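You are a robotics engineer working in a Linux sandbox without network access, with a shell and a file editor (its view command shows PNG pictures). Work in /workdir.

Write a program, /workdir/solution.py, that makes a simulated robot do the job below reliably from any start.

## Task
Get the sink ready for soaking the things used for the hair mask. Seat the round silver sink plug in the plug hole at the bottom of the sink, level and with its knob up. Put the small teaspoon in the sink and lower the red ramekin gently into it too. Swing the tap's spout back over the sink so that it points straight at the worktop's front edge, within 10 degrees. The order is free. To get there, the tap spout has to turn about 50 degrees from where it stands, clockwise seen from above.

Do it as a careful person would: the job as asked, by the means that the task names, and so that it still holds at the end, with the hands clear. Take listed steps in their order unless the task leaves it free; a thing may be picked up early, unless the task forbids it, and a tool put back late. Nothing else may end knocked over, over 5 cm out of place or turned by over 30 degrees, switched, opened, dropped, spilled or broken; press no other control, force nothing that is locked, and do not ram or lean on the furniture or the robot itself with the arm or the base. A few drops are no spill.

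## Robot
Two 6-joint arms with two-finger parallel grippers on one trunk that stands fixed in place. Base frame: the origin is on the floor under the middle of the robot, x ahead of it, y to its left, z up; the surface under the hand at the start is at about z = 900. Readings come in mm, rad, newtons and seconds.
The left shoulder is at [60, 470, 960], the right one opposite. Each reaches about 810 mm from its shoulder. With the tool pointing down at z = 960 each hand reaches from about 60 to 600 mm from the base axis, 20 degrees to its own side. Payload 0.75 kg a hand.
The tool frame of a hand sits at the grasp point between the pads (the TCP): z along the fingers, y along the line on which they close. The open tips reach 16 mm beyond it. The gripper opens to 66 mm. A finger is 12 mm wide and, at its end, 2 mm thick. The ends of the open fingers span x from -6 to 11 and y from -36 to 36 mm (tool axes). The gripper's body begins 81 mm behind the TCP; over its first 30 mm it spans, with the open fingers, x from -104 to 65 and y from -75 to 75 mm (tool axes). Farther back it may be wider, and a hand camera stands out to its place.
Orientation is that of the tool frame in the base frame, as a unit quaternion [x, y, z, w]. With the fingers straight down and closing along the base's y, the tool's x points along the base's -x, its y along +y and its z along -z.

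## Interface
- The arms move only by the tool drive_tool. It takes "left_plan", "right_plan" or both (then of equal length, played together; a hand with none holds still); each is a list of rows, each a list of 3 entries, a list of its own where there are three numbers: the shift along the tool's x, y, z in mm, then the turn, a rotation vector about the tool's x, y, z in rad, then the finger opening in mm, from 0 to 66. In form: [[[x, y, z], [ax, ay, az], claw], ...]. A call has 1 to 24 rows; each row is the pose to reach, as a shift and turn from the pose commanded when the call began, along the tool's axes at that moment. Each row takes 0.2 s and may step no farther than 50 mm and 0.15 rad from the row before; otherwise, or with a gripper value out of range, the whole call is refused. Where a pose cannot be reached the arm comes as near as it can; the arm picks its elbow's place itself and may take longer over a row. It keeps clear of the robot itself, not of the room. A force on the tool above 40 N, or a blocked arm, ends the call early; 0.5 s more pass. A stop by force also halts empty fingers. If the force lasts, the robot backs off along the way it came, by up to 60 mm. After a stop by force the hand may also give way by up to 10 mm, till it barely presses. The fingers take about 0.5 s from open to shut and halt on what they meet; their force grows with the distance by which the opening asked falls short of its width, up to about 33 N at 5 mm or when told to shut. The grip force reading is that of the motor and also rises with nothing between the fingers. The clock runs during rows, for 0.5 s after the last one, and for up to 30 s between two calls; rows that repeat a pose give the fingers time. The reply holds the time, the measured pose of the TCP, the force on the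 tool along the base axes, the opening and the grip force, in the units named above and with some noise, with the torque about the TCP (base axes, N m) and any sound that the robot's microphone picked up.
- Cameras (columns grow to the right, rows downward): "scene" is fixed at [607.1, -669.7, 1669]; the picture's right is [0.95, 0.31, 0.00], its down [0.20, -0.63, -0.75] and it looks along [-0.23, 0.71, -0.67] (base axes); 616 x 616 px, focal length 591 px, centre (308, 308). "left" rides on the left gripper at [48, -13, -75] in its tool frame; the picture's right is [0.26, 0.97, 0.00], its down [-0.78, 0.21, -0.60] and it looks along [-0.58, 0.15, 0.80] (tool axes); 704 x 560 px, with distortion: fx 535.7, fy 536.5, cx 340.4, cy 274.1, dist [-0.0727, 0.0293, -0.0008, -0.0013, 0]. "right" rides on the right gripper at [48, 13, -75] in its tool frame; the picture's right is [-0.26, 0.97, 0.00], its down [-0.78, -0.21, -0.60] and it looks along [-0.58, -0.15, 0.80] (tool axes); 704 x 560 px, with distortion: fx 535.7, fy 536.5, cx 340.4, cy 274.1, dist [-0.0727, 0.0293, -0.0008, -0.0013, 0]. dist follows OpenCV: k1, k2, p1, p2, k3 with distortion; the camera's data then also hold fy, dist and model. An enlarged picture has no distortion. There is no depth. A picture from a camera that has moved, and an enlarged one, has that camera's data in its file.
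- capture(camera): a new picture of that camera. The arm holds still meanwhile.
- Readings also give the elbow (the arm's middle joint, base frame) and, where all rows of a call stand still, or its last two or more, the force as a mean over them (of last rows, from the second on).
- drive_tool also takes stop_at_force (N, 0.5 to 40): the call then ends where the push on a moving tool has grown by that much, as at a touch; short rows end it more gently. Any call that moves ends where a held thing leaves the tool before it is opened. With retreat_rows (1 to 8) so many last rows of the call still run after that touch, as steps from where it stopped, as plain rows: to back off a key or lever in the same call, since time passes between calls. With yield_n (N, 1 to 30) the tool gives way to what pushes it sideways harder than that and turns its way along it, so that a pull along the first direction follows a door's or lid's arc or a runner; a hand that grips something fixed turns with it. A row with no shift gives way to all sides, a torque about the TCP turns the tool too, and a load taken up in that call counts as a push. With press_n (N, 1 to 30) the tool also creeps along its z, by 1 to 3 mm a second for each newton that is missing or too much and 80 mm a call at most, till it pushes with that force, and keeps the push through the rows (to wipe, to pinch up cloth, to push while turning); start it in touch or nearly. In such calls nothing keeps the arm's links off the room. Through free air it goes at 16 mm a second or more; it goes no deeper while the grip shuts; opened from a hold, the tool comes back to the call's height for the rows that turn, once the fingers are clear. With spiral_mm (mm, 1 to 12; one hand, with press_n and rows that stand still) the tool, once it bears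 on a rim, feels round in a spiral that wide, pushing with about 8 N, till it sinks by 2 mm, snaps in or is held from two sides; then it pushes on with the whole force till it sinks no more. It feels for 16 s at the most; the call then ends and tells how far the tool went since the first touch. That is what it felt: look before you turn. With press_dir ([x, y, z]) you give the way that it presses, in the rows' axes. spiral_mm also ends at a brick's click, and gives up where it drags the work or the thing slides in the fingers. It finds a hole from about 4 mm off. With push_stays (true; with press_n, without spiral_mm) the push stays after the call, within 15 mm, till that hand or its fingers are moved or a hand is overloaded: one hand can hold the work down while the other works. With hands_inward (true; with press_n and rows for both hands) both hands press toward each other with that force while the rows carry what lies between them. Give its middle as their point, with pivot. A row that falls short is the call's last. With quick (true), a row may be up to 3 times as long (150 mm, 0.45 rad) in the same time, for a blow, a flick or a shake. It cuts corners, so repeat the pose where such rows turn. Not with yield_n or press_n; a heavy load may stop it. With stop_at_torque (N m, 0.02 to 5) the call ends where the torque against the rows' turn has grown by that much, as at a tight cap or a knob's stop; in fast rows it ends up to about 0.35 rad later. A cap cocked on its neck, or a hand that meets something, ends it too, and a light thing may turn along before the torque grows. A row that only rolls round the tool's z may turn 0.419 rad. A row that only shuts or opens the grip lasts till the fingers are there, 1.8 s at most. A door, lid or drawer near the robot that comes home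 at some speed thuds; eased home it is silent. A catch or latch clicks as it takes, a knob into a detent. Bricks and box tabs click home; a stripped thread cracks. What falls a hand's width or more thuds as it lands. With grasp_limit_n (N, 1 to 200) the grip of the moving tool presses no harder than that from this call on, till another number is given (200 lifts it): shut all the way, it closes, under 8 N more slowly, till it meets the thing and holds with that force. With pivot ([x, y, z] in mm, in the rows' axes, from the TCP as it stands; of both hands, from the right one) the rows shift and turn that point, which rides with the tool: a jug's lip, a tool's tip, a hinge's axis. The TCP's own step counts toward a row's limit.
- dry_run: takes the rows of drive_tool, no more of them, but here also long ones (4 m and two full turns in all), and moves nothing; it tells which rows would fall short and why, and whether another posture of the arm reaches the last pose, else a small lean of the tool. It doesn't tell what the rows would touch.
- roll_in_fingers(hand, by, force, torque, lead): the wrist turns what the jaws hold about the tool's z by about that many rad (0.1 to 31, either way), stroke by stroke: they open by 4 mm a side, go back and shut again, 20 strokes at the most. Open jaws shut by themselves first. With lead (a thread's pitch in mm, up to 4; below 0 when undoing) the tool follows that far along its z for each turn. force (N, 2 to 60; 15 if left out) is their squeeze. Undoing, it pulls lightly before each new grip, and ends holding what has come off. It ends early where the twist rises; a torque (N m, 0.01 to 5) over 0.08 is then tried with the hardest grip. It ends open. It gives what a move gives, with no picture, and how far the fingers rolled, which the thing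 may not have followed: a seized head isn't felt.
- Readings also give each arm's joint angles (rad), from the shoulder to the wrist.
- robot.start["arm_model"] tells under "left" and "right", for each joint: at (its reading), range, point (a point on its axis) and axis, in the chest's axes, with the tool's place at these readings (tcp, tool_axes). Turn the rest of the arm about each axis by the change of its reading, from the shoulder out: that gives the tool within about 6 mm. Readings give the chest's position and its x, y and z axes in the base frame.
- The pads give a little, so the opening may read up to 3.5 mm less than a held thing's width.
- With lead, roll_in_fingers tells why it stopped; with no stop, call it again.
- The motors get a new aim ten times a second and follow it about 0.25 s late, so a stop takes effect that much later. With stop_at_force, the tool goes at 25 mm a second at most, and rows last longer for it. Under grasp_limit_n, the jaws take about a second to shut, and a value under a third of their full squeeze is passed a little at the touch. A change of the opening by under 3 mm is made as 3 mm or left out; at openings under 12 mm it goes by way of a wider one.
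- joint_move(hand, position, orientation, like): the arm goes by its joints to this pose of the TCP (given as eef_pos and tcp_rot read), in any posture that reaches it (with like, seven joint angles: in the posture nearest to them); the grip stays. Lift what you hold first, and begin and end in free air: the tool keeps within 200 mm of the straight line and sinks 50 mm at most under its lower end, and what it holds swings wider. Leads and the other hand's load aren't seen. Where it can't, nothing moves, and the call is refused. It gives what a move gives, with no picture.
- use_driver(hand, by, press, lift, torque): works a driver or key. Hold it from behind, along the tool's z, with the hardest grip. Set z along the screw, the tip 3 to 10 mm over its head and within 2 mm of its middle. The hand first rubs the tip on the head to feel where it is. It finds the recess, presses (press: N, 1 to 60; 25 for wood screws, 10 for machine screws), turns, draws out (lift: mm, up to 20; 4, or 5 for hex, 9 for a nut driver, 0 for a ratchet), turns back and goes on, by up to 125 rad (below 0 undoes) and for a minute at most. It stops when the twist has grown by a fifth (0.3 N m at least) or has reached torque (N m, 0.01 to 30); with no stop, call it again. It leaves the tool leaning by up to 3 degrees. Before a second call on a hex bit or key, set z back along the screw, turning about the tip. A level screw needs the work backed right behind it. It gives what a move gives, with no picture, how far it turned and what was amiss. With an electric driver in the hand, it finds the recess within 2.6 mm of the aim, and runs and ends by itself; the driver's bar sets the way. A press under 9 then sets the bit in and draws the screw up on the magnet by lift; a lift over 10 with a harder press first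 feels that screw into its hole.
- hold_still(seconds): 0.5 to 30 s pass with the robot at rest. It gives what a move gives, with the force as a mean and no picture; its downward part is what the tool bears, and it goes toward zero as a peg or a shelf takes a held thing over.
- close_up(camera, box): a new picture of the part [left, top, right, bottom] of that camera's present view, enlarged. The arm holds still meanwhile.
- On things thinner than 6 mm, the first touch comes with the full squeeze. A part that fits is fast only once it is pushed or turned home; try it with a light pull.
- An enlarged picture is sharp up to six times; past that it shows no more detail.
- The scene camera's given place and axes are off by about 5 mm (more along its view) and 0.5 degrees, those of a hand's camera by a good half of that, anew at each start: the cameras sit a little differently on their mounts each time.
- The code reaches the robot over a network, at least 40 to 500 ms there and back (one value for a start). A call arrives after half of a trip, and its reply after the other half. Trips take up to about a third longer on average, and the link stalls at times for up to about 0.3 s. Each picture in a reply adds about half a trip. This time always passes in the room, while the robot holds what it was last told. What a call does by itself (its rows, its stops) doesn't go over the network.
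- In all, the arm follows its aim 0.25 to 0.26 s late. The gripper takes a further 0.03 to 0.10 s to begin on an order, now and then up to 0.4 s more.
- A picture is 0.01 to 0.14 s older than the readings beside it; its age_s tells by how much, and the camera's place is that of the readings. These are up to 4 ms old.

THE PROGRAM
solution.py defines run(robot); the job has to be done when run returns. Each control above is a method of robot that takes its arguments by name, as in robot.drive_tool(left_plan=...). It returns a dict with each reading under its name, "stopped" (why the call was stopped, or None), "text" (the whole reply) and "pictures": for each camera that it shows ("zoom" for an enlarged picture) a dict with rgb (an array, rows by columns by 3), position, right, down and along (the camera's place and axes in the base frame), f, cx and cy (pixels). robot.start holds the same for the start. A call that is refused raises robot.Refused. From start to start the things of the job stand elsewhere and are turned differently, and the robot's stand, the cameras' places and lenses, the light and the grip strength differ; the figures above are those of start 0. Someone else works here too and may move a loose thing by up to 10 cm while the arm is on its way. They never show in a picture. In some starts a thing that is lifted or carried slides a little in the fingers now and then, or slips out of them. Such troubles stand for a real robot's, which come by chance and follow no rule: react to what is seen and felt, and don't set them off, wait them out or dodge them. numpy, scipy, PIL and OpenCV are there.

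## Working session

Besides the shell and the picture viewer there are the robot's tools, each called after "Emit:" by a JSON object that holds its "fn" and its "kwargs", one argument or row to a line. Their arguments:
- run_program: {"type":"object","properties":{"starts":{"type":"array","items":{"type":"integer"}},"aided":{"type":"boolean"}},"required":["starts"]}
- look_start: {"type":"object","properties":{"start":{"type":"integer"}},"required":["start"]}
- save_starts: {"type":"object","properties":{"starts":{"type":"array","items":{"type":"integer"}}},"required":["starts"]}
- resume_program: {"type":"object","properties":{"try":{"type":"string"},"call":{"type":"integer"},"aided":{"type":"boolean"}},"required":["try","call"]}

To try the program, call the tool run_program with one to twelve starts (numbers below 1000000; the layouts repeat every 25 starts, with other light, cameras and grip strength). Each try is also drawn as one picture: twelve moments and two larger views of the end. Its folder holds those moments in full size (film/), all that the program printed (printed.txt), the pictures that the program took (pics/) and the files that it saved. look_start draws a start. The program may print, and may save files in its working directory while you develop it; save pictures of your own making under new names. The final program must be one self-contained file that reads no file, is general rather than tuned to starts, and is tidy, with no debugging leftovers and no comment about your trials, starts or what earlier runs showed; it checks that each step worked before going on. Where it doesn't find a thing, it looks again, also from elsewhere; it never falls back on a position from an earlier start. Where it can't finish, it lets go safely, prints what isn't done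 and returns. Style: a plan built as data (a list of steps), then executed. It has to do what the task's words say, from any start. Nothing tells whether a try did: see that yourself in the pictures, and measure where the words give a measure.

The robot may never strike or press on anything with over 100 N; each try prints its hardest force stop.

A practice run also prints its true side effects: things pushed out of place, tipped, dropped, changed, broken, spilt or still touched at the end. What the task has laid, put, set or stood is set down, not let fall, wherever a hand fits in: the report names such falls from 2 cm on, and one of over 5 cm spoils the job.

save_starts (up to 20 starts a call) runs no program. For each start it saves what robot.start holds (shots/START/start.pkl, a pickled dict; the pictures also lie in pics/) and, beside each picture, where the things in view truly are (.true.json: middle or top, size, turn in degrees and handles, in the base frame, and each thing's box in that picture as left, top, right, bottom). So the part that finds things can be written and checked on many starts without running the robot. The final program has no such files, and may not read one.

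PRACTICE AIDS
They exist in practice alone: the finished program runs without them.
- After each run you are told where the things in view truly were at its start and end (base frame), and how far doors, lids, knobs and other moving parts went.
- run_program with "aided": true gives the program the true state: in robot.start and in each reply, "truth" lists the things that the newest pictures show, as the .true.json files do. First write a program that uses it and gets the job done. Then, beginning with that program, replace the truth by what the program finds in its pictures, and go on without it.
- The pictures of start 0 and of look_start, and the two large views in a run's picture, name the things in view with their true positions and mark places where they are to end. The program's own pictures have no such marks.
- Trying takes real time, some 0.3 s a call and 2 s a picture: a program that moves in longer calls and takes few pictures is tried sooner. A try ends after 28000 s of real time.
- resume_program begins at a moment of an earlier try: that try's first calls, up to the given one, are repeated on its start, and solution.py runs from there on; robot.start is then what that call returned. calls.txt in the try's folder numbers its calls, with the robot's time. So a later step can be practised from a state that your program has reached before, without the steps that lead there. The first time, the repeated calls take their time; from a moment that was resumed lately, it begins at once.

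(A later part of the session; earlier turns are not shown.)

```bash
cd /workdir && sed -n 400,890p dev/main.py
```

```text
class Hand:
    """An arm with its gripper and camera. `at` and `axes` are read; `aim` is commanded."""

    def __init__(self, robot, side):
        self.robot, self.side = robot, side
        self.sign = 1 if side == "left" else -1
        self.shoulder = np.add(robot.start["chest position"], robot.start["arm_model"][side]["point"][1])
        self.read(robot.start)
        self.home = self.aim = (self.at, pointing(*self.attitude(self.at, self.axes)))
        self.gap = OPEN
        self.holding = False
        self.brightest, self.camera_shift, self.looks = 0, np.zeros(3), 0

    def read(self, reply):
        self.at = np.array(reply[f"{self.side}_eef_pos"], float)
        self.axes = Rotation.from_quat(reply[f"{self.side}_tcp_rot"]).as_matrix()
        self.force = np.array(reply[f"{self.side}_wrist_force"], float)
        self.opening = reply[f"{self.side}_opening"]

    def heading(self, point):
        return bearing(point - self.shoulder)

    def reaches(self, point, axes, stretch=0.0):
        """Whether the arm takes this pose with ease, or by stretching this much farther."""
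        wrist = point - HAND_LENGTH * axes[:, 2] - self.shoulder
        span = np.linalg.norm(wrist)
        if span > WRIST_REACH + stretch:
            return False
        slope, fold = np.arccos(wrist[2] / span), np.arccos(span / (2 * LINK_LENGTH))
        bend = np.pi - np.arctan2(axes[:, 2] @ about_z(bearing(wrist))[:, 0], -axes[2, 2]) - slope - fold
        margin = stretch / LINK_LENGTH
        return slope - fold <= MAX_LEAN + margin and WRIST_BEND[0] - margin <= bend <= WRIST_BEND[1] + margin

    def facing(self, point):
        """The tool's axes for holding something upright from the side."""
        options = [pointing(self.heading(point), rad(tilt)) for tilt in range(60, 83)]
        return next((axes for axes in options if self.reaches(point, axes)), options[-1])

    def attitude(self, point, axes):
        """The tool's heading, within half a turn of the arm's, and its tilt."""
        yaw = self.heading(point) + wrap(bearing(axes[:, 1]) - np.pi / 2 - self.heading(point))
        return np.array([yaw, np.arctan2(axes[:, 2] @ about_z(yaw)[:, 0], -axes[2, 2])])

    def within_reach(self, point, axes):
        """The point, drawn in level towards the shoulder as far as is needed."""
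        inward = -about_z(self.heading(point))[:, 0]
        nearer = (point + distance * inward for distance in range(0, 300, 5))
        return next((place for place in nearer if self.reaches(place, axes, 12)), point)

    def drive(self, poses):
        """Pass through commanded poses, one a row."""
        for first in range(0, len(poses), 24):
            part = poses[first:first + 24]
            origin, axes = self.aim
            rows = [[((point - origin) @ axes).tolist(),
                     Rotation.from_matrix(axes.T @ turned).as_rotvec().tolist(), self.gap]
                    for point, turned in part]
            reply = self.robot.drive_tool(**{f"{self.side}_plan": rows})
            self.read(reply)
            self.aim = part[-1]
            stop = reply["stopped"] or ("out of reach" in reply["text"] and "the arm fell short")
            if stop:
                self.aim = (self.at, self.axes)
                if "left the tool" not in stop:
                    raise Setback(stop)
                if self.holding:
                    self.holding = False
                    raise Setback("it slipped out of the fingers")
                self.move(*poses[-1])
                return

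    def move(self, point, axes=None, step=36.0):
        """Go straight to a pose, starting and ending softly."""
        axes = self.aim[1] if axes is None else axes
        if not self.reaches(point, axes, 32):
            raise Setback("the place is out of reach")
        origin, start = self.aim[0], self.attitude(*self.aim)
        turn = self.attitude(point, axes) - start
        rows = max(np.linalg.norm(point - origin) / step, np.linalg.norm(turn) / 0.12)
        share = np.linspace(0, 1, int(np.ceil(1.5 * rows + 1e-6)) + 1)[1:]
        self.drive([(origin + s * (point - origin), pointing(*(start + s * turn)))
                    for s in share * share * (3 - 2 * share)])

    def nudge(self, shift, step=12.0):
        self.move(self.aim[0] + shift, step=step)

    def settle(self, point, across=1.5, height=2.5):
        """Work off what the soft joints leave between the tool and a point."""
        for _ in range(7):
            error = point - self.at
            if apart(point, self.at) <= across and abs(error[2]) <= height:
                return
            if np.linalg.norm(self.aim[0] - self.at) > 40:
                raise Setback("the hand is held up")
            self.nudge(0.8 * error * [1, 1, abs(error[2]) > height])

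    def rise(self, z):
        """Go up till the tool reads this height."""
        for _ in range(5):
            if self.at[2] > z - 3:
                return
            self.move(self.within_reach(self.aim[0] + (z - self.at[2] + 3) * UP, self.aim[1]), step=14)

    def travel(self, point, axes):
        """Take the empty hand to a pose by way of the free air over the worktop."""
        turn = self.attitude(point, axes) - self.attitude(*self.aim)
        if apart(point, self.at) > 60 or abs(turn[0]) > 0.6:
            if self.at[2] < TRAVEL_Z - 15:
                self.move(self.within_reach(at_height(self.aim[0], TRAVEL_Z), self.aim[1]))
            if point[2] < TRAVEL_Z - 15:
                self.move(self.within_reach(at_height(point, TRAVEL_Z), axes), axes)
        self.move(point, axes)

    def steer_down(self, point):
        """Sink to a point in small steps, steering against the drift of the soft joints."""
        for _ in range(25):
            error = point - self.at
            if error[2] > -1.5 or self.force[2] > 15:
                return
            self.nudge(at_height(0.6 * error, max(error[2], -4)))

    def feel_down(self, expected):
        """Step down till the tool stalls at about this height."""
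        heights, free = [self.at[2]], []
        for _ in range(45):
            self.nudge(-2 * UP)
            heights.append(self.at[2])
            steps = 3 if self.at[2] < expected + 8 else 4
            pushing = self.force[2] > (np.median(free) + 7 if len(free) > 1 else 18)
            stalled = len(free) > 1 and len(heights) > steps and heights[-1 - steps] - heights[-1] < 1.6
            if pushing or stalled or self.at[2] - self.aim[0][2] > 20:
                return
            if self.at[2] < expected - 20:
                break
            if heights[-2] - heights[-1] > 1.2:
                free.append(self.force[2])
        raise Setback("no support was felt")

    def ease_off(self, press=0.0):
        """Take the strain out of the soft joints, after aiming deeper by press."""
        if press:
            self.nudge(-press * UP - 1.5 * about_z(self.heading(self.at))[:, 0], step=3)
        self.move(self.at, self.axes)

    def drag(self, way):
        """Go this way level, without letting the soft joints lift the fingertips off what they touch."""
        level, steps = self.at[2], int(np.linalg.norm(way) / 6) + 1
        for _ in range(steps):
            self.nudge(way / steps - np.clip(self.at[2] - level, 0, 3) * UP)

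    def set_gap(self, gap):
        self.gap = gap
        self.holding = self.holding and gap == 0
        self.drive([self.aim] * 3)

    def grip(self, widths):
        """Shut the fingers; let go again unless they halt between these widths."""
        before = self.gap
        self.set_gap(0.0)
        width = self.opening
        if not widths[0] <= width <= widths[1]:
            self.set_gap(before)
            raise Setback(f"the fingers shut to {width:.1f} mm")

    def look(self):
        """A picture from this hand, with the fingers masked and the camera placed by them."""
        view = View(self.robot.capture(camera=self.side)["pictures"][self.side])
        if self.opening > OPEN - 1 and self.looks < 6:
            self.calibrate(view)
        view.eye = view.eye + self.axes @ self.camera_shift
        for part, sign in itertools.product(FINGER_PARTS, (-1, 1)):
            corners = (np.array(part) + [0, self.opening / 2 - 1, 0]) * [1, sign, 1]
            view.hide(self.at + corners @ self.axes.T)
        return view

    def calibrate(self, view):
        """Find how the camera sits on its mount from where the dark fingertips show."""
        self.looks += 1
        self.brightest = np.maximum(self.brightest, view.rgb.astype(np.float32).mean(2))
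        light = cv2.GaussianBlur(np.log(self.brightest + 15), (0, 0), 1.0)
        tips = np.vstack([outline([(x, y * self.sign, z) for x, z in finger], 50)
                          for finger, y in ((NEAR_FINGER, -OPEN / 2), (FAR_FINGER, OPEN / 2))])
        points = self.at + tips[:, :3] @ self.axes.T
        outward = (view.project(points + tips[:, 3:6] @ self.axes.T) - view.project(points))[:, ::-1]
        outward *= [self.sign, -self.sign] / np.linalg.norm(outward, axis=1, keepdims=True)
        grid = np.array(list(itertools.product(range(-7, 8), range(-7, 8), range(-12, 13))))
        shift = np.zeros(3)
        for step, width in ((1.0, 4), (0.3, 2), (0.1, 1.5)):
            shifts = shift + step * grid
            uv = view.project(points - (shifts @ self.axes.T)[:, None])
            contrast = sample(light, uv + width * outward) - sample(light, uv - width * outward)
            shift = shifts[np.tanh(contrast / 0.4).mean(1).argmax()]
        self.camera_shift = shift

    def viewpoint(self, point, distance, axes):
        """Where the TCP stands when the camera has the point between the fingers."""
        return point - axes @ [48 - 0.5 * distance, 0, distance - 75]


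# ---------------------------------------------------------------- the sink

class Sink:
    def __init__(self, hole, yaw):
        self.hole, self.yaw = hole, yaw
        self.spout_angle = SPOUT_TURN

    def point(self, x, y, z=0.0):
        return self.hole + about_z(self.yaw) @ [x, y, z]

    def local(self, points):
        return (points - self.hole) @ about_z(self.yaw)

    def inside(self, points, box):
        """How far points lie inside a box, seen from above."""
        x, y = self.local(points)[..., 0], self.local(points)[..., 1]
        return np.minimum(np.minimum(x - box[0], box[1] - x), np.minimum(y - box[2], box[3] - y))

    def holds(self, pose):
        return pose[2] < WORKTOP_Z - SINK_DEPTH / 2 and self.inside(pose[:3], BOWL) > 0

    def support(self, pose):
        """The point under a thing, on the sink's floor or on the worktop."""
        return at_height(pose, self.hole[2] if self.holds(pose) else WORKTOP_Z)

    def beneath(self, point):
        """Where a thing lands that is let go at this point."""
        return at_height(point, self.hole[2] if self.inside(point, BOWL) > 0 else WORKTOP_Z)

    def behind_edge(self, pose):
        return self.local(pose[:3])[0] > FRONT_EDGE + 5

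    def spout(self, angle, points):
        """Points of the spout when it stands this far anticlockwise from straight."""
        return self.point(*TAP_PIVOT) + points @ about_z(self.yaw + np.pi + angle).T

    def clearance(self, point, axes):
        """The gripper's least distance from the sink's walls, and from the spout on its way down."""
        hull = point + HULL @ axes.T
        walls = np.maximum(self.inside(hull, FLOOR), hull[:, 2] - WORKTOP_Z).min()
        spout = self.spout(self.spout_angle, SPOUT_AXIS)
        return min(walls, np.linalg.norm((hull[:, None] - spout)[..., :2], axis=2).min() - 30)


# ---------------------------------------------------------------- the job

@dataclass(frozen=True)
class Hold:
    """A thing in a hand: the tool's heading and tilt at the grip, and the thing's turn from that heading."""
    hand: Hand
    thing: Thing
    yaw: float
    tilt: float
    twist: float


class Job:
    def __init__(self, robot):
        self.robot = robot
        self.left, self.right = Hand(robot, "left"), Hand(robot, "right")
        self.sink = None
        self.seen = {}          # each thing's last known pose
        self.hold = None        # what is on its way
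        self.strays = set()     # what left the fingers before it was set down in its place

    # -- finding

    def scene(self):
        return View(self.robot.capture(camera="scene")["pictures"]["scene"])

    def scene_close_up(self, scene, point, size):
        """An enlarged scene picture, this many mm across, or None if the point is out of view."""
        uv, limits = scene.project(point), np.array(scene.rgb.shape[1::-1])
        half = min(size / 2 * scene.focal[0] / np.linalg.norm(point - scene.eye), limits.min() / 2)
        if np.any(np.abs(uv - limits / 2) > limits / 2 + half / 2):
            return None
        uv = np.clip(uv, half, limits - half)
        box = [int(c) for c in np.r_[uv - half, uv + half]]
        return View(self.robot.close_up(camera="scene", box=box)["pictures"]["zoom"])

    def look_at(self, hand, point, distance, tilts=UPRIGHT):
        """A picture of a point, with the first of these tilts that is free and within reach."""
        for farther, tilt, swing in itertools.product((0, 80, 160), tilts, (0, 30, -30, 60, -60)):
            axes = pointing(hand.heading(point) + rad(swing), rad(tilt))
            place = hand.viewpoint(point, distance + farther, axes)
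            if hand.reaches(place, axes) and (self.sink is None or self.sink.clearance(place, axes) > 15):
                hand.travel(place, axes)
                return hand.look()
        raise Setback("there is no free place to look from")

    def look_for(self, hand, thing, point, distance, half):
        """The thing's best pose within half of a point, and its match, in a picture from this hand."""
        self.make_room(hand)
        behind_wall = self.sink.holds(point) and self.sink.local(point)[0] < FLOOR[0] + 100
        tilts = STEEP if behind_wall or thing is FALLEN_PLUG else UPRIGHT
        view = self.look_at(hand, point + thing.height / 2 * UP, distance, tilts)
        if thing in (PLUG, FALLEN_PLUG) and self.sink.holds(point):
            self.hide_empty_hole(view)
        pose, value = view.find(thing, point, (half, half))
        return pose, value * self.sink.behind_edge(pose)

    def fit_hole(self, view, half):
        """The pose of the empty plug hole within half of where it should be, and its match."""
        guess = view.search(DRAIN_OUTLINE, self.sink.hole, (half, half), (0,), SCALES, 1)[0]
        return view.fit(DRAIN_OUTLINE, guess, (1.5, 4, 0.03, 0))

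    def hide_empty_hole(self, view):
        """Leave the plug hole out of a picture while it is empty, since its rings pass for the plug."""
        pose, value = self.fit_hole(view, 30)
        if value > 0.75:
            view.hide(pose[:3] + 1.15 * DRAIN_RIM[:, :3])

    def find_sink(self):
        """Find the sink by its rim, then the plug hole from close by."""
        middle, half = np.array([600.0, 200.0, WORKTOP_Z - SINK_DEPTH]), (250, 400)
        views = [self.scene] + [lambda y=y: self.look_at(self.left, np.array([480.0, y, WORKTOP_Z]), 360)
                                for y in (350, 200)]
        yaws = rad(np.arange(-20, 21, 2))
        self.sink = None
        for take in views:
            view = take()
            guess = view.search(SINK_OUTLINE, middle, half, yaws, (1,), 1, step=4, least=0.4)[0]
            pose, value = view.fit(SINK_OUTLINE, guess, (4, 0.5, 0.002, 0.015), least=0.35)
            if value > 0.35:
                self.sink = Sink(at_height(pose, middle[2]), pose[5])
                if self.find_hole():
                    return
                self.sink = None
        raise Setback("the sink was not found")

    def find_hole(self):
        """Close in on the plug hole, with the hand held as it will be for the plug."""
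        for distance, half in ((300, 60), (165, 30), (125, 15)):
            pose, value = self.fit_hole(self.look_at(self.left, self.sink.hole, distance, PLUG.tilts), half)
            if value < 0.6:
                return False
            self.sink.hole = pose[:3]
        return True

    def worktop_patches(self):
        """The middles of the patches of worktop in front of the sink and beside it."""
        return [at_height(self.sink.point(x, y), WORKTOP_Z) for x, y in
                ((-280, 200), (-280, 30), (-280, -140), (-270, -310), (-270, -480), (-140, -340), (-140, -480))]

    def survey(self, things):
        """Note where the scene camera shows these things on the worktop."""
        scene, best = self.scene(), {}
        for patch in self.worktop_patches():
            view = self.scene_close_up(scene, patch, 330)
            for thing in things if view else ():
                pose, value = view.find(thing, patch, (85, 95))
                pose = slid_to_height(pose, view.eye, WORKTOP_Z)
                if value > best.get(thing, 0.45) and self.sink.behind_edge(pose):
                    best[thing], self.seen[thing] = value, pose
        return set(best)

    def hand_for(self, thing, pose):
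        return self.left if self.sink.holds(pose) or self.grasp(self.left, thing, pose) else self.right

    def confirm(self, thing, half=70):
        """Tell whether the thing is where it was last seen; off centre, a finger may hide it, so look again."""
        pose = self.seen[thing]
        for half in (half, 25):
            middle = self.sink.support(pose)
            pose, value = self.look_for(self.hand_for(thing, pose), thing, middle, 230, half)
            if value < 0.45 or apart(pose, middle) < 25:
                break
        if value > 0.6:
            self.seen[thing] = pose
        return value > 0.6

    def scan(self, thing, patches):
        """Search patch by patch with the hands."""
        for patch in patches:
            hand = self.left if apart(patch, self.left.shoulder) < 660 else self.right
            try:
                pose, value = self.look_for(hand, thing, patch, 320, 110)
            except Setback:
                continue
            if value > 0.45:
                self.seen[thing] = pose
                if self.confirm(thing):
                    return True
        return False

    def locate(self, thing):
        """Find a thing: where it was, unless it fell; in the scene picture; by searching with the hands."""
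        last = self.seen.get(thing)
        if last is not None and thing not in self.strays and self.confirm(thing):
            return
        self.make_room(None)
        if self.survey([thing]) and self.confirm(thing):
            return
        patches = self.worktop_patches() + [self.sink.point(x, y) for x in (-110, 50) for y in (-130, 0, 130)]
        if last is not None:
            patches = [self.sink.support(last)] + sorted(patches, key=lambda patch: apart(patch, last))
        if not self.scan(thing, patches):
            self.seen.pop(thing, None)
            raise Lost(f"the {thing.name} was not found")

    # -- handling

    def park(self, hand):
        if hand.gap != OPEN:
            hand.set_gap(OPEN)
        if np.linalg.norm(hand.at - hand.home[0]) > 30:
            hand.travel(*hand.home)

    def make_room(self, worker):
        for hand in (self.left, self.right):
            if hand is not worker:
                self.park(hand)

    @staticmethod
    def grip_place(hand, thing, pose, yaw, tilt):
        """The TCP's pose for holding a thing with the tool at this heading and tilt."""
        axes = pointing(yaw, tilt)
        turn = about_z(yaw) * [1, hand.sign, 1] if thing.is_round else about_z(pose[5])
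        foot = turn @ thing.grip_point
        return pose[:3] - foot - axes @ [4, 0, 16.5], axes

    def grasp(self, hand, thing, pose):
        """The most upright (heading, tilt) in which this hand can take the thing, or None."""
        straight = hand.heading(pose[:3])
        if not thing.is_round:
            turns = sorted((wrap(pose[5] - straight), wrap(pose[5] + np.pi - straight)), key=abs)
            turns = [turn for turn in turns if abs(turn) < rad(140)]
        elif self.sink.holds(pose):
            turns = rad([0, 30, -30, 60, -60, 90, -90, 120, -120])
        else:
            turns = hand.sign * rad([0, 20, 40, 60])
        tilts = thing.tilts + (OFF_THE_WALL if self.sink.holds(pose) else ())
        for tilt, turn in itertools.product(rad(tilts), turns):
            place, axes = self.grip_place(hand, thing, pose, straight + turn, tilt)
            if all(hand.reaches(point, axes) and (not self.sink.holds(pose) or self.sink.clearance(point, axes) > 8)
                   for point in (place, place - thing.hover * axes[:, 2])):
                return straight + turn, tilt
        return None

    def remeasure(self, hand, thing, half):
        """Measure the thing again from just before the fingers."""
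        pose, view = self.seen[thing], hand.look()
        if thing is RAMEKIN:
            found, value = view.find_part(thing, self.sink.support(pose), (half, half))
        elif not thing.is_round:
            yaws = pose[5] + rad(np.arange(-12, 13, 3))
            found, value = best_of(view.fits(thing, self.sink.support(pose), (half, half), yaws))
            found = level_pose(top_of(found, SPOON_NECK) - SPOON_NECK * UP, found[5])
        else:
            found, value = view.find(thing, pose[:3], (half, half))
        if value < 0.55:
            raise Setback(f"the {thing.name} is not where it was")
        self.seen[thing] = found
        return found

    def pick(self, hand, thing):
        """Take the thing from where it was seen, lining the fingers up with it on the way."""
        pose = self.seen[thing]
        choice = self.grasp(hand, thing, pose)
        if choice is None:
            raise Setback(f"the {thing.name} is out of reach")
        yaw, tilt = choice
        place, axes = self.grip_place(hand, thing, pose, yaw, tilt)
        hand.travel(place - thing.hover * axes[:, 2], axes)
        for half in (30, 15, 15):
            before, pose = pose, self.remeasure(hand, thing, half)
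            turned = 0.0 if thing.is_round else wrap(pose[5] - before[5])
            yaw += turned
            place, axes = self.grip_place(hand, thing, pose, yaw, tilt)
            hover = place - thing.hover * axes[:, 2]
            if np.linalg.norm(np.cross(hover - hand.at, axes[:, 2])) < thing.leeway and abs(turned) < 0.05:
                break
            hand.move(hand.aim[0] + hover - hand.at, axes, step=15)
            hand.settle(hover, height=5)
        if thing.grip_gap != hand.gap:
            hand.set_gap(thing.grip_gap)
        if thing is SPOON:
            hand.steer_down(place + 12 * UP)
            hand.feel_down(place[2])
            hand.ease_off()
        else:
            hand.nudge(place - 8 * axes[:, 2] - hand.at)
            if thing is PLUG:
                place, axes = self.grip_place(hand, thing, self.remeasure(hand, thing, 10), yaw, tilt)
            hand.settle(place, across=0.6 * thing.leeway, height=0.8 * thing.leeway)
        hand.grip(thing.grip_width)
        hand.holding = True
        self.hold = Hold(hand, thing, yaw, tilt, self.seen[thing][5] - yaw)
        return self.hold

    def carry_height(self, thing, start, end):
        """How high the thing's foot is carried to pass over what lies along the way."""
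```

```bash
cd /workdir && sed -n 888,1227p dev/main.py
```

```text
    def carry_height(self, thing, start, end):
        """How high the thing's foot is carried to pass over what lies along the way."""
        level, way = self.sink.support(start)[2], np.linspace(start[:3], end, 20)
        span = max(abs(x) + radius for x, radius in thing.footprint)
        near = [other.height for other, pose in self.seen.items()
                if other is not thing and self.sink.holds(pose) == self.sink.holds(start)
                and min(apart(point, pose) for point in way) < span + 70]
        return level + max([16] + near) + 16

    def carry(self, hold, target, yaw):
        """Lift the held thing, take it across, lower it till it stands at the target, and let go."""
        hand, thing, start = hold.hand, hold.thing, self.seen[hold.thing]
        goal = level_pose(target, yaw + hold.twist)
        place, axes = self.grip_place(hand, thing, goal, yaw, hold.tilt)
        place = place + thing.sag * UP
        hand.rise(self.carry_height(thing, start, target) + place[2] - target[2])
        self.check_hold(hold)
        hand.move(hand.within_reach(at_height(place, hand.aim[0][2]), axes), axes, step=26)
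        if not self.sink.holds(start):
            hand.move(place + 36 * UP, step=22)
        self.check_hold(hold)
        hand.steer_down(place + 12 * UP)
        hand.feel_down(place[2])
        if thing is FALLEN_PLUG:
            self.tip_over(hand, goal)
        else:
            hand.ease_off(thing.press)
            hand.set_gap(thing.grip_gap)
            self.note_set_down(thing, goal)
        hand.nudge(25 * UP, step=8)
        hand.nudge(-thing.hover * hand.axes[:, 2])
        hand.set_gap(OPEN)

    def note_set_down(self, thing, pose):
        self.seen[thing], self.hold = pose, None
        self.strays.discard(thing)

    def tip_over(self, hand, pose):
        """Lead the plug, which stands on its rim, down onto its underside between loose fingers."""
        hand.set_gap(14)
        del self.seen[FALLEN_PLUG]
        self.note_set_down(PLUG, pose)
        hand.nudge(-4 * UP)
        hand.set_gap(26)
        start, axes = hand.aim
        hand.drive([(start + about_z(pose[5]) @ shift, axes) for shift in TIPPING])

    @staticmethod
    def check_hold(hold):
        """The teaspoon may turn on edge, and then is too thin for the opening to tell."""
        if hold.thing is not SPOON and hold.hand.opening < hold.thing.grip_width[0] / 2:
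            hold.hand.holding = False
            raise Setback("it slipped out of the fingers")

    def free_spot(self, hold):
        """A place on the sink's floor, and a heading, with room for the thing and the gripper."""
        thing, hand = hold.thing, self.left
        taken = [(self.sink.hole, 46)] + [
            (pose[:3] + x * about_z(pose[5])[:, 0], radius) for other, pose in self.seen.items()
            if other is not thing and self.sink.holds(pose) for x, radius in other.footprint]
        yaws = [hold.yaw] if self.sink.holds(self.seen[thing]) else rad([-40, -25, -10, 5, 20])
        options = []
        for x, y, yaw in itertools.product(range(-135, 61, 15), range(-160, 161, 15), yaws):
            goal = level_pose(self.sink.point(x, y), yaw + hold.twist)
            place, axes = self.grip_place(hand, thing, goal, yaw, hold.tilt)
            if hand.reaches(place + 70 * UP, axes):
                room = self.sink.clearance(place, axes)
                if thing is FALLEN_PLUG:
                    room = min(room, self.sink.clearance(place + about_z(goal[5]) @ TIPPING[-1], axes))
                for along, radius in thing.footprint:
                    middle = goal[:3] + along * about_z(goal[5])[:, 0]
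                    room = min([room, self.sink.inside(middle, FLOOR) - radius]
                               + [apart(middle, other) - radius - size for other, size in taken])
                cost = apart((x, y), thing.spot) + 20 * abs(yaw) - 10 * min(room, 35)
                if room >= 5:
                    options.append((cost, goal[:3], yaw))
        if not options:
            raise Setback(f"there is no room for the {thing.name} in the sink")
        return min(options, key=lambda option: option[0])[1:]

    def hand_across(self, thing):
        """The right hand sets the thing down beside the sink, where the left can take it."""
        self.make_room(self.right)
        hold = self.pick(self.right, thing)
        target = at_height(self.sink.point(FRONT_EDGE + 65, FLANGE[2] - 58), WORKTOP_Z)
        yaw = self.right.heading(target) - rad(30)
        while not self.right.reaches(*self.grip_place(
                self.right, thing, level_pose(target + 55 * UP, yaw + hold.twist), yaw, hold.tilt)):
            target = target - 10 * about_z(self.sink.yaw)[:, 1]
        self.carry(hold, target, yaw)

    def draw_out(self, thing):
        """Slide a thing that lies too near the sink's wall towards the open floor, under the shut fingertips."""
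        hand, pose = self.left, self.seen[thing]
        inward = about_z(bearing(self.sink.point(-75, 0) - pose[:3]))[:, 0]
        dimple = about_z(pose[5]) @ thing.dimple
        if thing is FALLEN_PLUG:
            dimple -= 16 * inward       # pressed there, it rocks over till its slope faces the push
        choice = self.grasp(hand, DIMPLE, level_pose(pose[:3] + dimple))
        if choice is None:
            raise Setback(f"the {thing.name} is out of reach")
        place, axes = self.grip_place(hand, DIMPLE, level_pose(pose[:3] + dimple), *choice)
        hand.travel(place - DIMPLE.hover * axes[:, 2], axes)
        place = place + self.remeasure(hand, thing, 30)[:3] - pose[:3]
        above = place + (thing.height - dimple[2] + 8) * UP
        hand.set_gap(0.0)
        hand.nudge(above + 10 * UP - hand.at)
        hand.steer_down(above)
        hand.feel_down(place[2])
        hand.drag(80 * inward)
        self.seen[thing] = pose + level_pose(at_height(hand.at - place, 0))
        hand.nudge(65 * UP)
        hand.set_gap(OPEN)

    def fetch(self, thing):
        """Find the thing and get it to where the left hand can take it."""
        self.locate(thing)
        if self.grasp(self.left, thing, self.seen[thing]) is None:
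            if self.sink.holds(self.seen[thing]):
                self.draw_out(thing)
            else:
                self.hand_across(thing)
            if not self.confirm(thing):
                raise Setback(f"the {thing.name} is not where it was brought")
        self.make_room(self.left)

    def fetch_plug(self):
        """A plug that shows nowhere may lie on its back; pinched by its raised rim, it swings upright."""
        if FALLEN_PLUG not in self.seen:
            with suppress(Lost):
                self.fetch(PLUG)
                return
        self.fetch(FALLEN_PLUG)
        hold = self.pick(self.left, FALLEN_PLUG)
        self.carry(hold, *self.free_spot(hold))
        self.fetch(PLUG)

    def take_plug(self):
        """Take the plug at a tilt that reaches the hole; one near a wall is moved to the open floor first."""
        hold = self.pick(self.left, PLUG)
        if hold.tilt < rad(PLUG.tilts[0]):
            self.carry(hold, *self.free_spot(hold))
            self.locate(PLUG)
            hold = self.pick(self.left, PLUG)
        return hold

    # -- the steps

    def plug_offset(self):
        """Where the plug, level and knob up, lies from the hole's middle; None if it is not there."""
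        hole = self.sink.hole
        view = self.look_at(self.left, hole, 160)
        self.hide_empty_hole(view)
        guesses = view.search(PLUG.contour, hole, (25, 25), (0,), (0.97, 1, 1.03), 3)
        guesses += [level_pose(hole + [x, y, 0]) for x in (-3, 3, 9) for y in (-4, 4)]
        pose, value = best_of(view.fit(PLUG.outline, guess, (2.5, 3, 0.03, 0)) for guess in guesses)
        shifts = np.array([(x, y, 0) for x in np.arange(-25, 25.1, 0.5) for y in np.arange(-25, 25.1, 0.5)])
        in_plane = Rotation.from_rotvec(pose[3:] * [1, 1, 0]).apply(shifts)
        rim = view.match(DRAIN_RIM, pose - np.c_[in_plane, 0 * shifts], 1.2)
        if value * view.likeness(PLUG, pose) < 0.6 or rim.max() < 0.5:
            return None
        self.seen[PLUG] = pose
        return shifts[rim.argmax()]

    def seat_plug(self):
        hand, hole = self.left, self.sink.hole
        self.fetch_plug()
        yaw = hand.heading(hole)
        target = hole - PLUG_CREEP * about_z(yaw)[:, 0]
        for _ in range(3):
            self.carry(self.take_plug(), target, yaw)
            offset = self.plug_offset()
            if offset is None:
                raise Setback("the plug is not in its hole")
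            if np.linalg.norm(offset) <= PLUG_SEATED:
                return
            target = target - offset / 2
        raise Setback(f"the plug lies {np.linalg.norm(offset):.0f} mm off its hole")

    def check_plug(self):
        offset = self.plug_offset()
        if offset is None or np.linalg.norm(offset) > PLUG_SEATED + 1:
            self.seat_plug()

    def put_in_sink(self, thing):
        """Set the thing down in the sink; one that fell in is taken up again."""
        self.fetch(thing)
        if self.sink.holds(self.seen[thing]) and thing not in self.strays:
            return
        hold = self.pick(self.left, thing)
        self.carry(hold, *self.free_spot(hold))
        if not self.confirm(thing, 40):
            raise Setback(f"the {thing.name} does not show in the sink")

    def view_spout(self, aslant):
        """The spout's angle and match in a picture taken this far off its supposed direction."""
        hand, sink = self.left, self.sink
        axes = pointing(sink.yaw + min(sink.spout_angle, rad(35)) - aslant, rad(55))
        hand.travel(hand.viewpoint(sink.spout(sink.spout_angle, [150, 0, 0]), 310, axes), axes)
        view, pivot = hand.look(), sink.point(*TAP_PIVOT)
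        across = np.linalg.svd((pivot - view.eye)[None])[2][1:]
        poses = np.array([level_pose(pivot + shift @ across, sink.yaw + np.pi + sink.spout_angle + turn)
                          for shift in itertools.product(range(-54, 55, 6), repeat=2)
                          for turn in rad(np.arange(-14, 15, 2))])
        ranked = poses[np.argsort(-view.match(SPOUT_OUTLINE, poses, 5, least=0.8))]
        pose, value = best_of(view.fit(SPOUT_OUTLINE, guess, (4, 5, 0.03, 0.04), least=0.8)
                              for guess in ranked[:12:3])
        camera_error = bearing(pose[:3] - view.eye) - bearing(pivot - view.eye)
        angle = wrap(pose[5] - np.pi - sink.yaw - camera_error)
        return angle, value

    def measure_spout(self):
        """Look till a picture bears out the supposed angle; aslant, since end-on the two legs merge."""
        for aslant in rad([35, 42, 50, 35, 42, 50]):
            supposed = self.sink.spout_angle
            angle, value = self.view_spout(aslant)
            self.sink.spout_angle = np.clip(angle, rad(-15), rad(65))
            if value > 0.55 and abs(angle - supposed) < rad(10):
                return angle
        raise Setback("the spout was not found")

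    def turn_spout(self):
        """Grip the spout above its nozzle and lead it along its arc till it is straight."""
        hand, sink, grip = self.left, self.sink, [SPOUT_RADIUS, 0, 0]
        aim = sink.spout_angle
        point = sink.spout(aim, grip)
        before = point - 90 * about_z(hand.heading(point))[:, 0]
        hand.travel(before, hand.facing(before))
        deep = point + SPOUT_DEPTH * about_z(hand.heading(point))[:, 0]
        hand.move(deep, hand.facing(deep), step=14)
        hand.settle(deep, across=4, height=10)
        hand.grip(SPOUT_WIDTH)
        slack = hand.at - point
        for _ in range(20):
            if abs(sink.spout_angle) < rad(1):
                break
            aim -= np.clip(sink.spout_angle, -rad(6), rad(6))
            point = sink.spout(aim, grip) + slack
            hand.move(point, hand.facing(point), step=8)
            if hand.opening < SPOUT_WIDTH[0] / 2:
                raise Setback("the spout slipped out of the fingers")
            sink.spout_angle = bearing(TAP_PIVOT - sink.local(hand.at - slack))
            outward = about_z(sink.yaw + np.pi + aim)[:, 0]
            slack += 0.8 * ((hand.at - point) @ outward) * outward      # give way to the spout's own arc
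        hand.ease_off()
        hand.set_gap(OPEN)
        after = hand.at - 70 * about_z(hand.heading(hand.at))[:, 0]
        hand.move(after, hand.facing(after), step=20)

    def swing_spout(self):
        self.make_room(self.left)
        if abs(self.measure_spout()) > SPOUT_STRAIGHT:
            self.turn_spout()
            if abs(self.measure_spout()) > SPOUT_STRAIGHT:
                raise Setback("the spout is not straight yet")

    # -- after a setback

    def give_up_hold(self):
        """Note where the thing that was on its way comes down, and set it down there if it is still held."""
        hold, self.hold = self.hold, None
        hand, thing = hold.hand, hold.thing
        yaw = hand.attitude(hand.at, hand.axes)[0]
        over_foot = self.grip_place(hand, thing, level_pose(np.zeros(3), yaw + hold.twist), yaw, hold.tilt)[0]
        foot = self.sink.beneath(hand.at - over_foot)
        self.seen[thing] = level_pose(foot, yaw + hold.twist)
        self.strays.add(thing)
        if hand.holding:
            height = foot[2] + over_foot[2] + thing.sag
            hand.nudge(min(0, height + 36 - hand.at[2]) * UP)
            hand.feel_down(height)
            hand.ease_off()

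    def let_go(self):
        """Set down what is held, open the fingers and draw them clear."""
        try:
            if self.hold:
                self.give_up_hold()
        except Setback as setback:
            print(f"Setback while setting down: {setback}")
        for hand in (self.left, self.right):
            if hand.gap == 0:
                hand.set_gap(min(OPEN, hand.opening + 20))
            if np.linalg.norm(hand.at - hand.home[0]) > 30:
                away = UP if hand.axes[2, 2] < -0.7 else -hand.axes[:, 2]
                hand.move(hand.within_reach(hand.aim[0] + 50 * away, hand.aim[1]), step=15)
                hand.set_gap(OPEN)


# ---------------------------------------------------------------- the plan

@dataclass(frozen=True)
class Step:
    goal: str
    action: callable
    arguments: tuple = ()
    tries: int = 8
    needed: bool = False    # nothing after it can be done without it


PLAN = [
    Step("find the sink and its plug hole", Job.find_sink, tries=2, needed=True),
    Step("clear the scene camera's view", Job.make_room, (None,)),
    Step("look over the worktop", Job.survey, ([PLUG, SPOON, RAMEKIN],)),
    Step("seat the plug in the plug hole", Job.seat_plug),
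    Step("put the teaspoon in the sink", Job.put_in_sink, (SPOON,)),
    Step("lower the red ramekin into the sink", Job.put_in_sink, (RAMEKIN,)),
    Step("see that the plug is still seated", Job.check_plug, tries=2),
    Step("swing the spout straight", Job.swing_spout, tries=4),
    Step("take the hands clear", Job.make_room, (None,)),
]


def attempt(job, step):
    for _ in range(step.tries):
        try:
            step.action(job, *step.arguments)
            return True
        except (Setback, job.robot.Refused) as setback:
            print(f"Setback while trying to {step.goal}: {setback}")
        try:
            job.let_go()
        except (Setback, job.robot.Refused) as setback:
            print(f"Setback while letting go: {setback}")
    return False


def run(robot):
    job, undone = Job(robot), []
    for number, step in enumerate(PLAN):
        if attempt(job, step):
            print(f"Done: {step.goal}")
        elif step.needed:
            undone += PLAN[number:]
            break
        else:
            undone.append(step)
    for step in undone:
        print(f"Not done: {step.goal}")
```

```bash
cd /workdir && cat dev/hook.py && cat dev/ov.py | head -60 && grep -n "" runs/034_start6/out.txt | head -90 | cut -c1-190
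```

```text
import builtins, pickle, time, traceback
np.set_printoptions(suppress=True, linewidth=200)
_LOG = []
def print(*a, **k):
    with open('out.txt', 'a') as f: builtins.print(f'[{len(_LOG)}]', *a, file=f, **k)
class _Proxy:
    def __init__(s, r): s._r = r; s.start = r.start; s.Refused = r.Refused
    def __getattr__(s, n):
        def f(**k):
            r = getattr(s._r, n)(**k)
            _LOG.append((n, k, dict(r)))
            return r
        return f
_run = run
def run(robot):
    t = time.process_time()
    try: _run(_Proxy(robot))
    except Exception: print(traceback.format_exc()); raise
    finally:
        print('cpu', round(time.process_time() - t))
        pickle.dump((robot.start, _LOG), open('log.pkl', 'wb'))

def _wrap(cls, name, fmt):
    f = getattr(cls, name)
    def g(*a, **k):
        r = f(*a, **k)
        try: print(fmt(r, *a, **k))
        except Exception as e: print('fmt', name, e)
        return r
    setattr(cls, name, g)
_wrap(Job, 'find_hole', lambda r, s: f'hole {s.sink.hole.round(2)} {r} yaw {s.sink.yaw:.3f}')
_wrap(Job, 'survey', lambda r, s, t: 'survey ' + str([(t.name, s.seen[t][[0, 1, 5]].round(1)) for t in r]))
_wrap(Job, 'look_for', lambda r, s, h, t, p, d, half: f"{'confirm' if d < 300 else 'scan'} {t.name} {r[0].round(2)} {r[1]:.2f}")
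_wrap(Job, 'remeasure', lambda r, s, h, t, half: f'near {t.name} {r.round(2)}')
_wrap(Job, 'pick', lambda r, s, h, t: f'gripped {t.name} {h.side} {h.opening} turn {np.degrees(r.yaw - h.heading(h.at)):.0f} tilt {np.degrees(r.tilt):.0f}')
_wrap(Job, 'free_spot', lambda r, s, h: f'spot {s.sink.local(r[0]).round()} {np.degrees(r[1]):.0f}')
_wrap(Job, 'plug_offset', lambda r, s: f'seat plug {r} {s.seen[PLUG].round(2)}')
_wrap(Job, 'view_spout', lambda r, s, a: f'spout {np.degrees(r[0]):.1f} {r[1]:.2f}')
_wrap(Hand, 'feel_down', lambda r, h, e, p=0: f'touch {h.at[2] - e:.1f} op {h.opening}')
import sys; sys.path.insert(0,'/workdir/dev')
from lg import *
import main as M
from main import *
def view_at(start, log, idx, side='left'):
    """Rebuild the calibrated view of call idx (1-based)."""
    class Rb: pass
    rb = Rb(); rb.start = start
    h = Hand(rb, side); v = None
    for i, (n, k, r) in enumerate(log[:idx]):
        if side + '_eef_pos' in r: h.read(r)
        if n == 'capture' and k['camera'] == side and (h.looks < 6 or i == idx - 1):
            rb.capture = lambda camera, r=r: r
            v = h.look()
    return v, h
def draw(im, view, shape, pose, col=(0, 255, 0), s=1):
    uv, n = view.trace(shape, np.array(pose, float)[None])
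    for u in uv[0]: cv2.circle(im, (int((u[0] + .5) * s * 8), int((u[1] + .5) * s * 8)), 10, col, -1, cv2.LINE_AA, 3)
    return im
1:[10] hole [576.62 272.29 733.48] True yaw 0.007
2:[10] Done: find the sink and its plug hole
3:[12] Done: clear the scene camera's view
4:[20] Done: look over the worktop
5:[22] confirm plug [261.91 130.53 902.63  -0.03  -0.02  -0.  ] 0.81
6:[24] confirm plug [262.61 130.38 900.64  -0.02  -0.02  -0.  ] 0.84
7:[27] near plug [257.73 135.73 892.99  -0.02  -0.01   0.  ]
8:[31] near plug [257.21 135.82 893.67  -0.02  -0.02  -0.  ]
9:[33] near plug [257.02 136.2  893.89  -0.02  -0.02  -0.  ]
10:[36] gripped plug left 19.2 turn 0 tilt -30
11:[40] Error: DROP [-120.  -80.  250.] 48
12:[41] Setback while trying to seat the plug in the plug hole: dropped
13:[53] survey []
14:[55] scan plug [551.36 276.73 719.68   0.01  -0.03   0.  ] 0.36
15:[57] scan plug [597.98 256.78 702.71   0.01  -0.02  -0.  ] 0.32
16:[59] scan plug [542.56 281.94 743.55   0.01  -0.02  -0.  ] 0.45
17:[62] confirm plug [541.81 279.31 743.82   0.01   0.02  -0.  ] 0.32
18:[65] scan plug [203.71 169.09 891.46  -0.     0.02  -0.  ] 0.00
19:[67] scan plug [323.01 363.48 869.33   0.     0.06   0.  ] 0.11
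20:[70] scan plug [696.18  84.42 735.39   0.04   0.04  -0.  ] 0.20
21:[73] scan plug [578.24 273.13 751.63   0.01  -0.     0.  ] 0.45
22:[75] confirm plug [537.49 281.86 745.11  -0.01  -0.08  -0.  ] 0.40
23:[78] scan plug [588.36 285.45 724.3   -0.01   0.03   0.  ] 0.38
24:[80] scan plug [374.47 -80.28 928.99  -0.04  -0.05  -0.  ] 0.46
25:[82] confirm plug [364.98 -80.89 903.74   0.01   0.02  -0.  ] 0.25
26:[84] scan plug [541.28 280.22 714.54   0.    -0.05  -0.  ] 0.33
27:[86] scan plug [ 386.87 -123.41  871.02    0.03    0.05    0.  ] 0.27
28:[88] scan plug [366.6  524.76 899.07   0.     0.    -0.  ] 0.12
29:[91] scan plug [ 514.48 -139.43  901.06    0.02    0.      0.  ] 0.14
30:[93] scan plug [ 243.57 -170.25  886.28   -0.     -0.02    0.  ] 0.09
31:[102] survey []
32:[104] scan overturned plug [404.81 480.88 900.87  -0.08  -0.03   3.9 ] 0.52
33:[106] confirm overturned plug [370.97 531.94 898.36  -0.05  -0.01   3.19] 0.30
34:[108] scan overturned plug [291.15 284.57 893.39  -0.02   0.1    1.7 ] 0.43
35:[110] scan overturned plug [218.03 108.92 898.85  -0.     0.03   1.94] 0.00
36:[112] scan overturned plug [374.72 -89.67 903.24   0.     0.     3.56] 0.47
37:[115] confirm overturned plug [359.49 -53.88 901.58   0.04   0.01  -0.01] 0.56
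38:[117] confirm overturned plug [354.36 -57.76 911.82   0.     0.02   5.6 ] 0.47
39:[119] scan overturned plug [ 192.71 -157.52  896.52   -0.01    0.06    1.63] 0.00
40:[122] scan overturned plug [ 513.91 -263.17  896.69   -0.02    0.02    3.87] 0.36
41:[125] scan overturned plug [580.63 243.75 730.69   0.03   0.02   6.03] 0.63
42:[128] confirm overturned plug [529.99 282.43 732.45   0.03   0.1    4.66] 0.76
43:[130] confirm overturned plug [528.85 282.41 732.88   0.02   0.1    4.56] 0.86
44:[134] Setback while trying to seat the plug in the plug hole: the overturned plug is not where it was
45:[140] confirm overturned plug [528.51 281.71 733.01   0.01   0.1    4.63] 0.86
46:[144] Setback while trying to seat the plug in the plug hole: the overturned plug is not where it was
47:[150] confirm overturned plug [528.6  281.68 732.79  -0.     0.1    4.62] 0.87
48:[154] Setback while trying to seat the plug in the plug hole: the overturned plug is not where it was
49:[160] confirm overturned plug [528.96 281.72 732.22   0.01   0.1    4.61] 0.86
50:[164] Setback while trying to seat the plug in the plug hole: the overturned plug is not where it was
51:[168] Done: take the hands clear
52:[168] Not done: seat the plug in the plug hole
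53:[168] cpu 54
```

```bash
cd /workdir && cat dev/lg.py | head -50; python3 dev/lg.py 034_start6 pics 3 520 62 75 128 130 133 55
```

```text
"""usage: lg.py RUN from to  -> table of calls;  lg.py RUN pics COLS W idx..."""
import sys, pickle, glob, numpy as np, cv2
from scipy.spatial.transform import Rotation as R
np.set_printoptions(suppress=True, linewidth=220)
def load(run):
    d = glob.glob(f'/workdir/runs/{run}*')[0] if not run.startswith('/') else run
    return pickle.load(open(d + '/log.pkl', 'rb'))
def mont(ims, cols, w, out='/tmp/a.png'):
    ims = [cv2.resize(i, (w, int(w * 560 / 704)), interpolation=cv2.INTER_AREA) for i in ims]
    while len(ims) % cols: ims.append(ims[0] * 0)
    m = np.vstack([np.hstack(ims[i:i + cols]) for i in range(0, len(ims), cols)])
    cv2.imwrite(out, m[..., ::-1])
if __name__ == '__main__':
    start, log = load(sys.argv[1])
    if sys.argv[2] == 'pics':
        ims = []
        for i in sys.argv[5:]:
            im = np.ascontiguousarray(list(log[int(i) - 1][2]['pictures'].values())[0]['rgb']).copy()
            cv2.putText(im, i, (5, 30), 0, 1, (255, 255, 0), 2); ims.append(im)
        mont(ims, int(sys.argv[3]), int(sys.argv[4]))
    else:
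        for i in range(int(sys.argv[2]), min(int(sys.argv[3]), len(log)) + 1):
            n, k, r = log[i - 1]
            if 'left_eef_pos' not in r: print(i, n, k if n != 'dry_run' else ''); continue
            s = 'right' if 'right_plan' in k or k.get('hand') == 'right' else 'left'
            p = k.get(s + '_plan', [[[0, 0, 0], [0, 0, 0], -1]])
            A = R.from_quat(r[s + '_tcp_rot']).as_matrix()
            tilt = np.degrees(np.arccos(-A[2, 2])); yaw = np.degrees(np.arctan2(A[1, 1], A[0, 1])) - 90
            print(i, s[0], len(p), 'd', (A @ p[-1][0]).round(1), 'g', round(p[-1][2]), '| at', np.round(r[s + '_eef_pos'], 1), f'y{yaw:.0f} t{tilt:.0f}', 'F', np.round(r[s + '_wrist_force']).astype(int), 'op', r[s + '_opening'],
                  *(['J', np.round(r[s + '_joint angles'], 2), np.round(r[s+'_elbow'])] if len(sys.argv) > 4 else []), (r['stopped'] or '')[:70])Traceback (most recent call last):
  File "/workdir/dev/lg.py", line 18, in <module>
    im = np.ascontiguousarray(list(log[int(i) - 1][2]['pictures'].values())[0]['rgb']).copy()
                              ~~~~~~~~~~~~~~~~~~~~~~~~~~~~~~~~~~~~~~~~~~~~~^^^
IndexError: list index out of range
```

View /tmp/a.png

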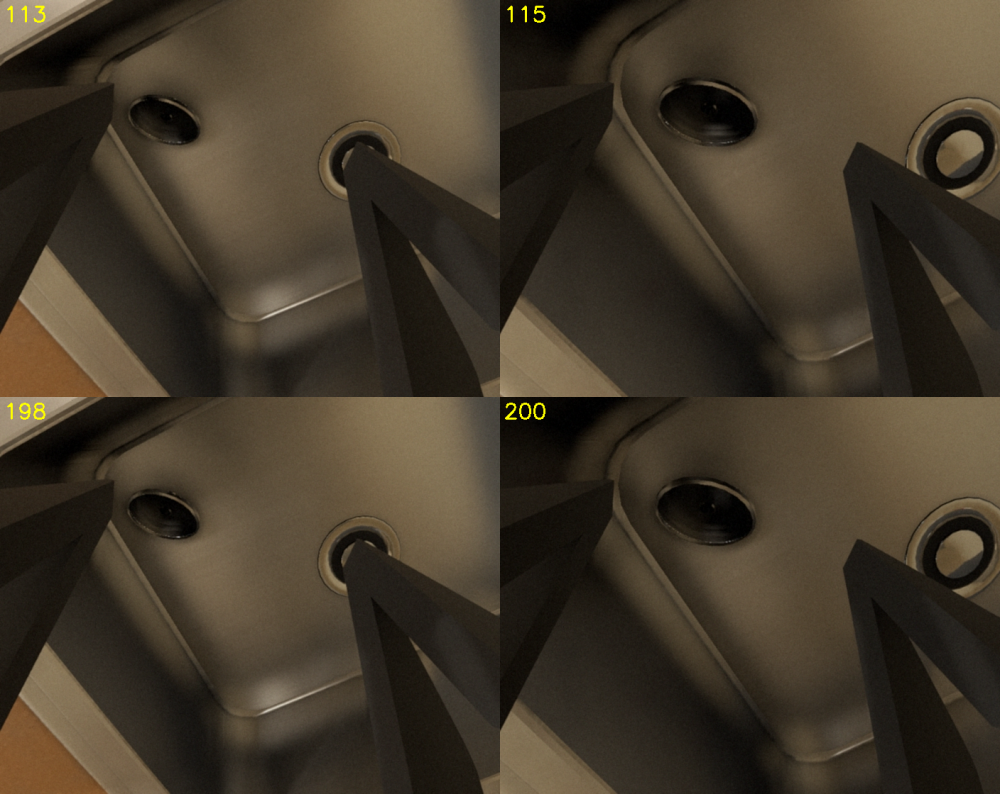

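```bash
cd /workdir && python3 dev/lg.py 034_start6 pics 3 520 62 75 128 130 55 59
```

```text
(no output)
```

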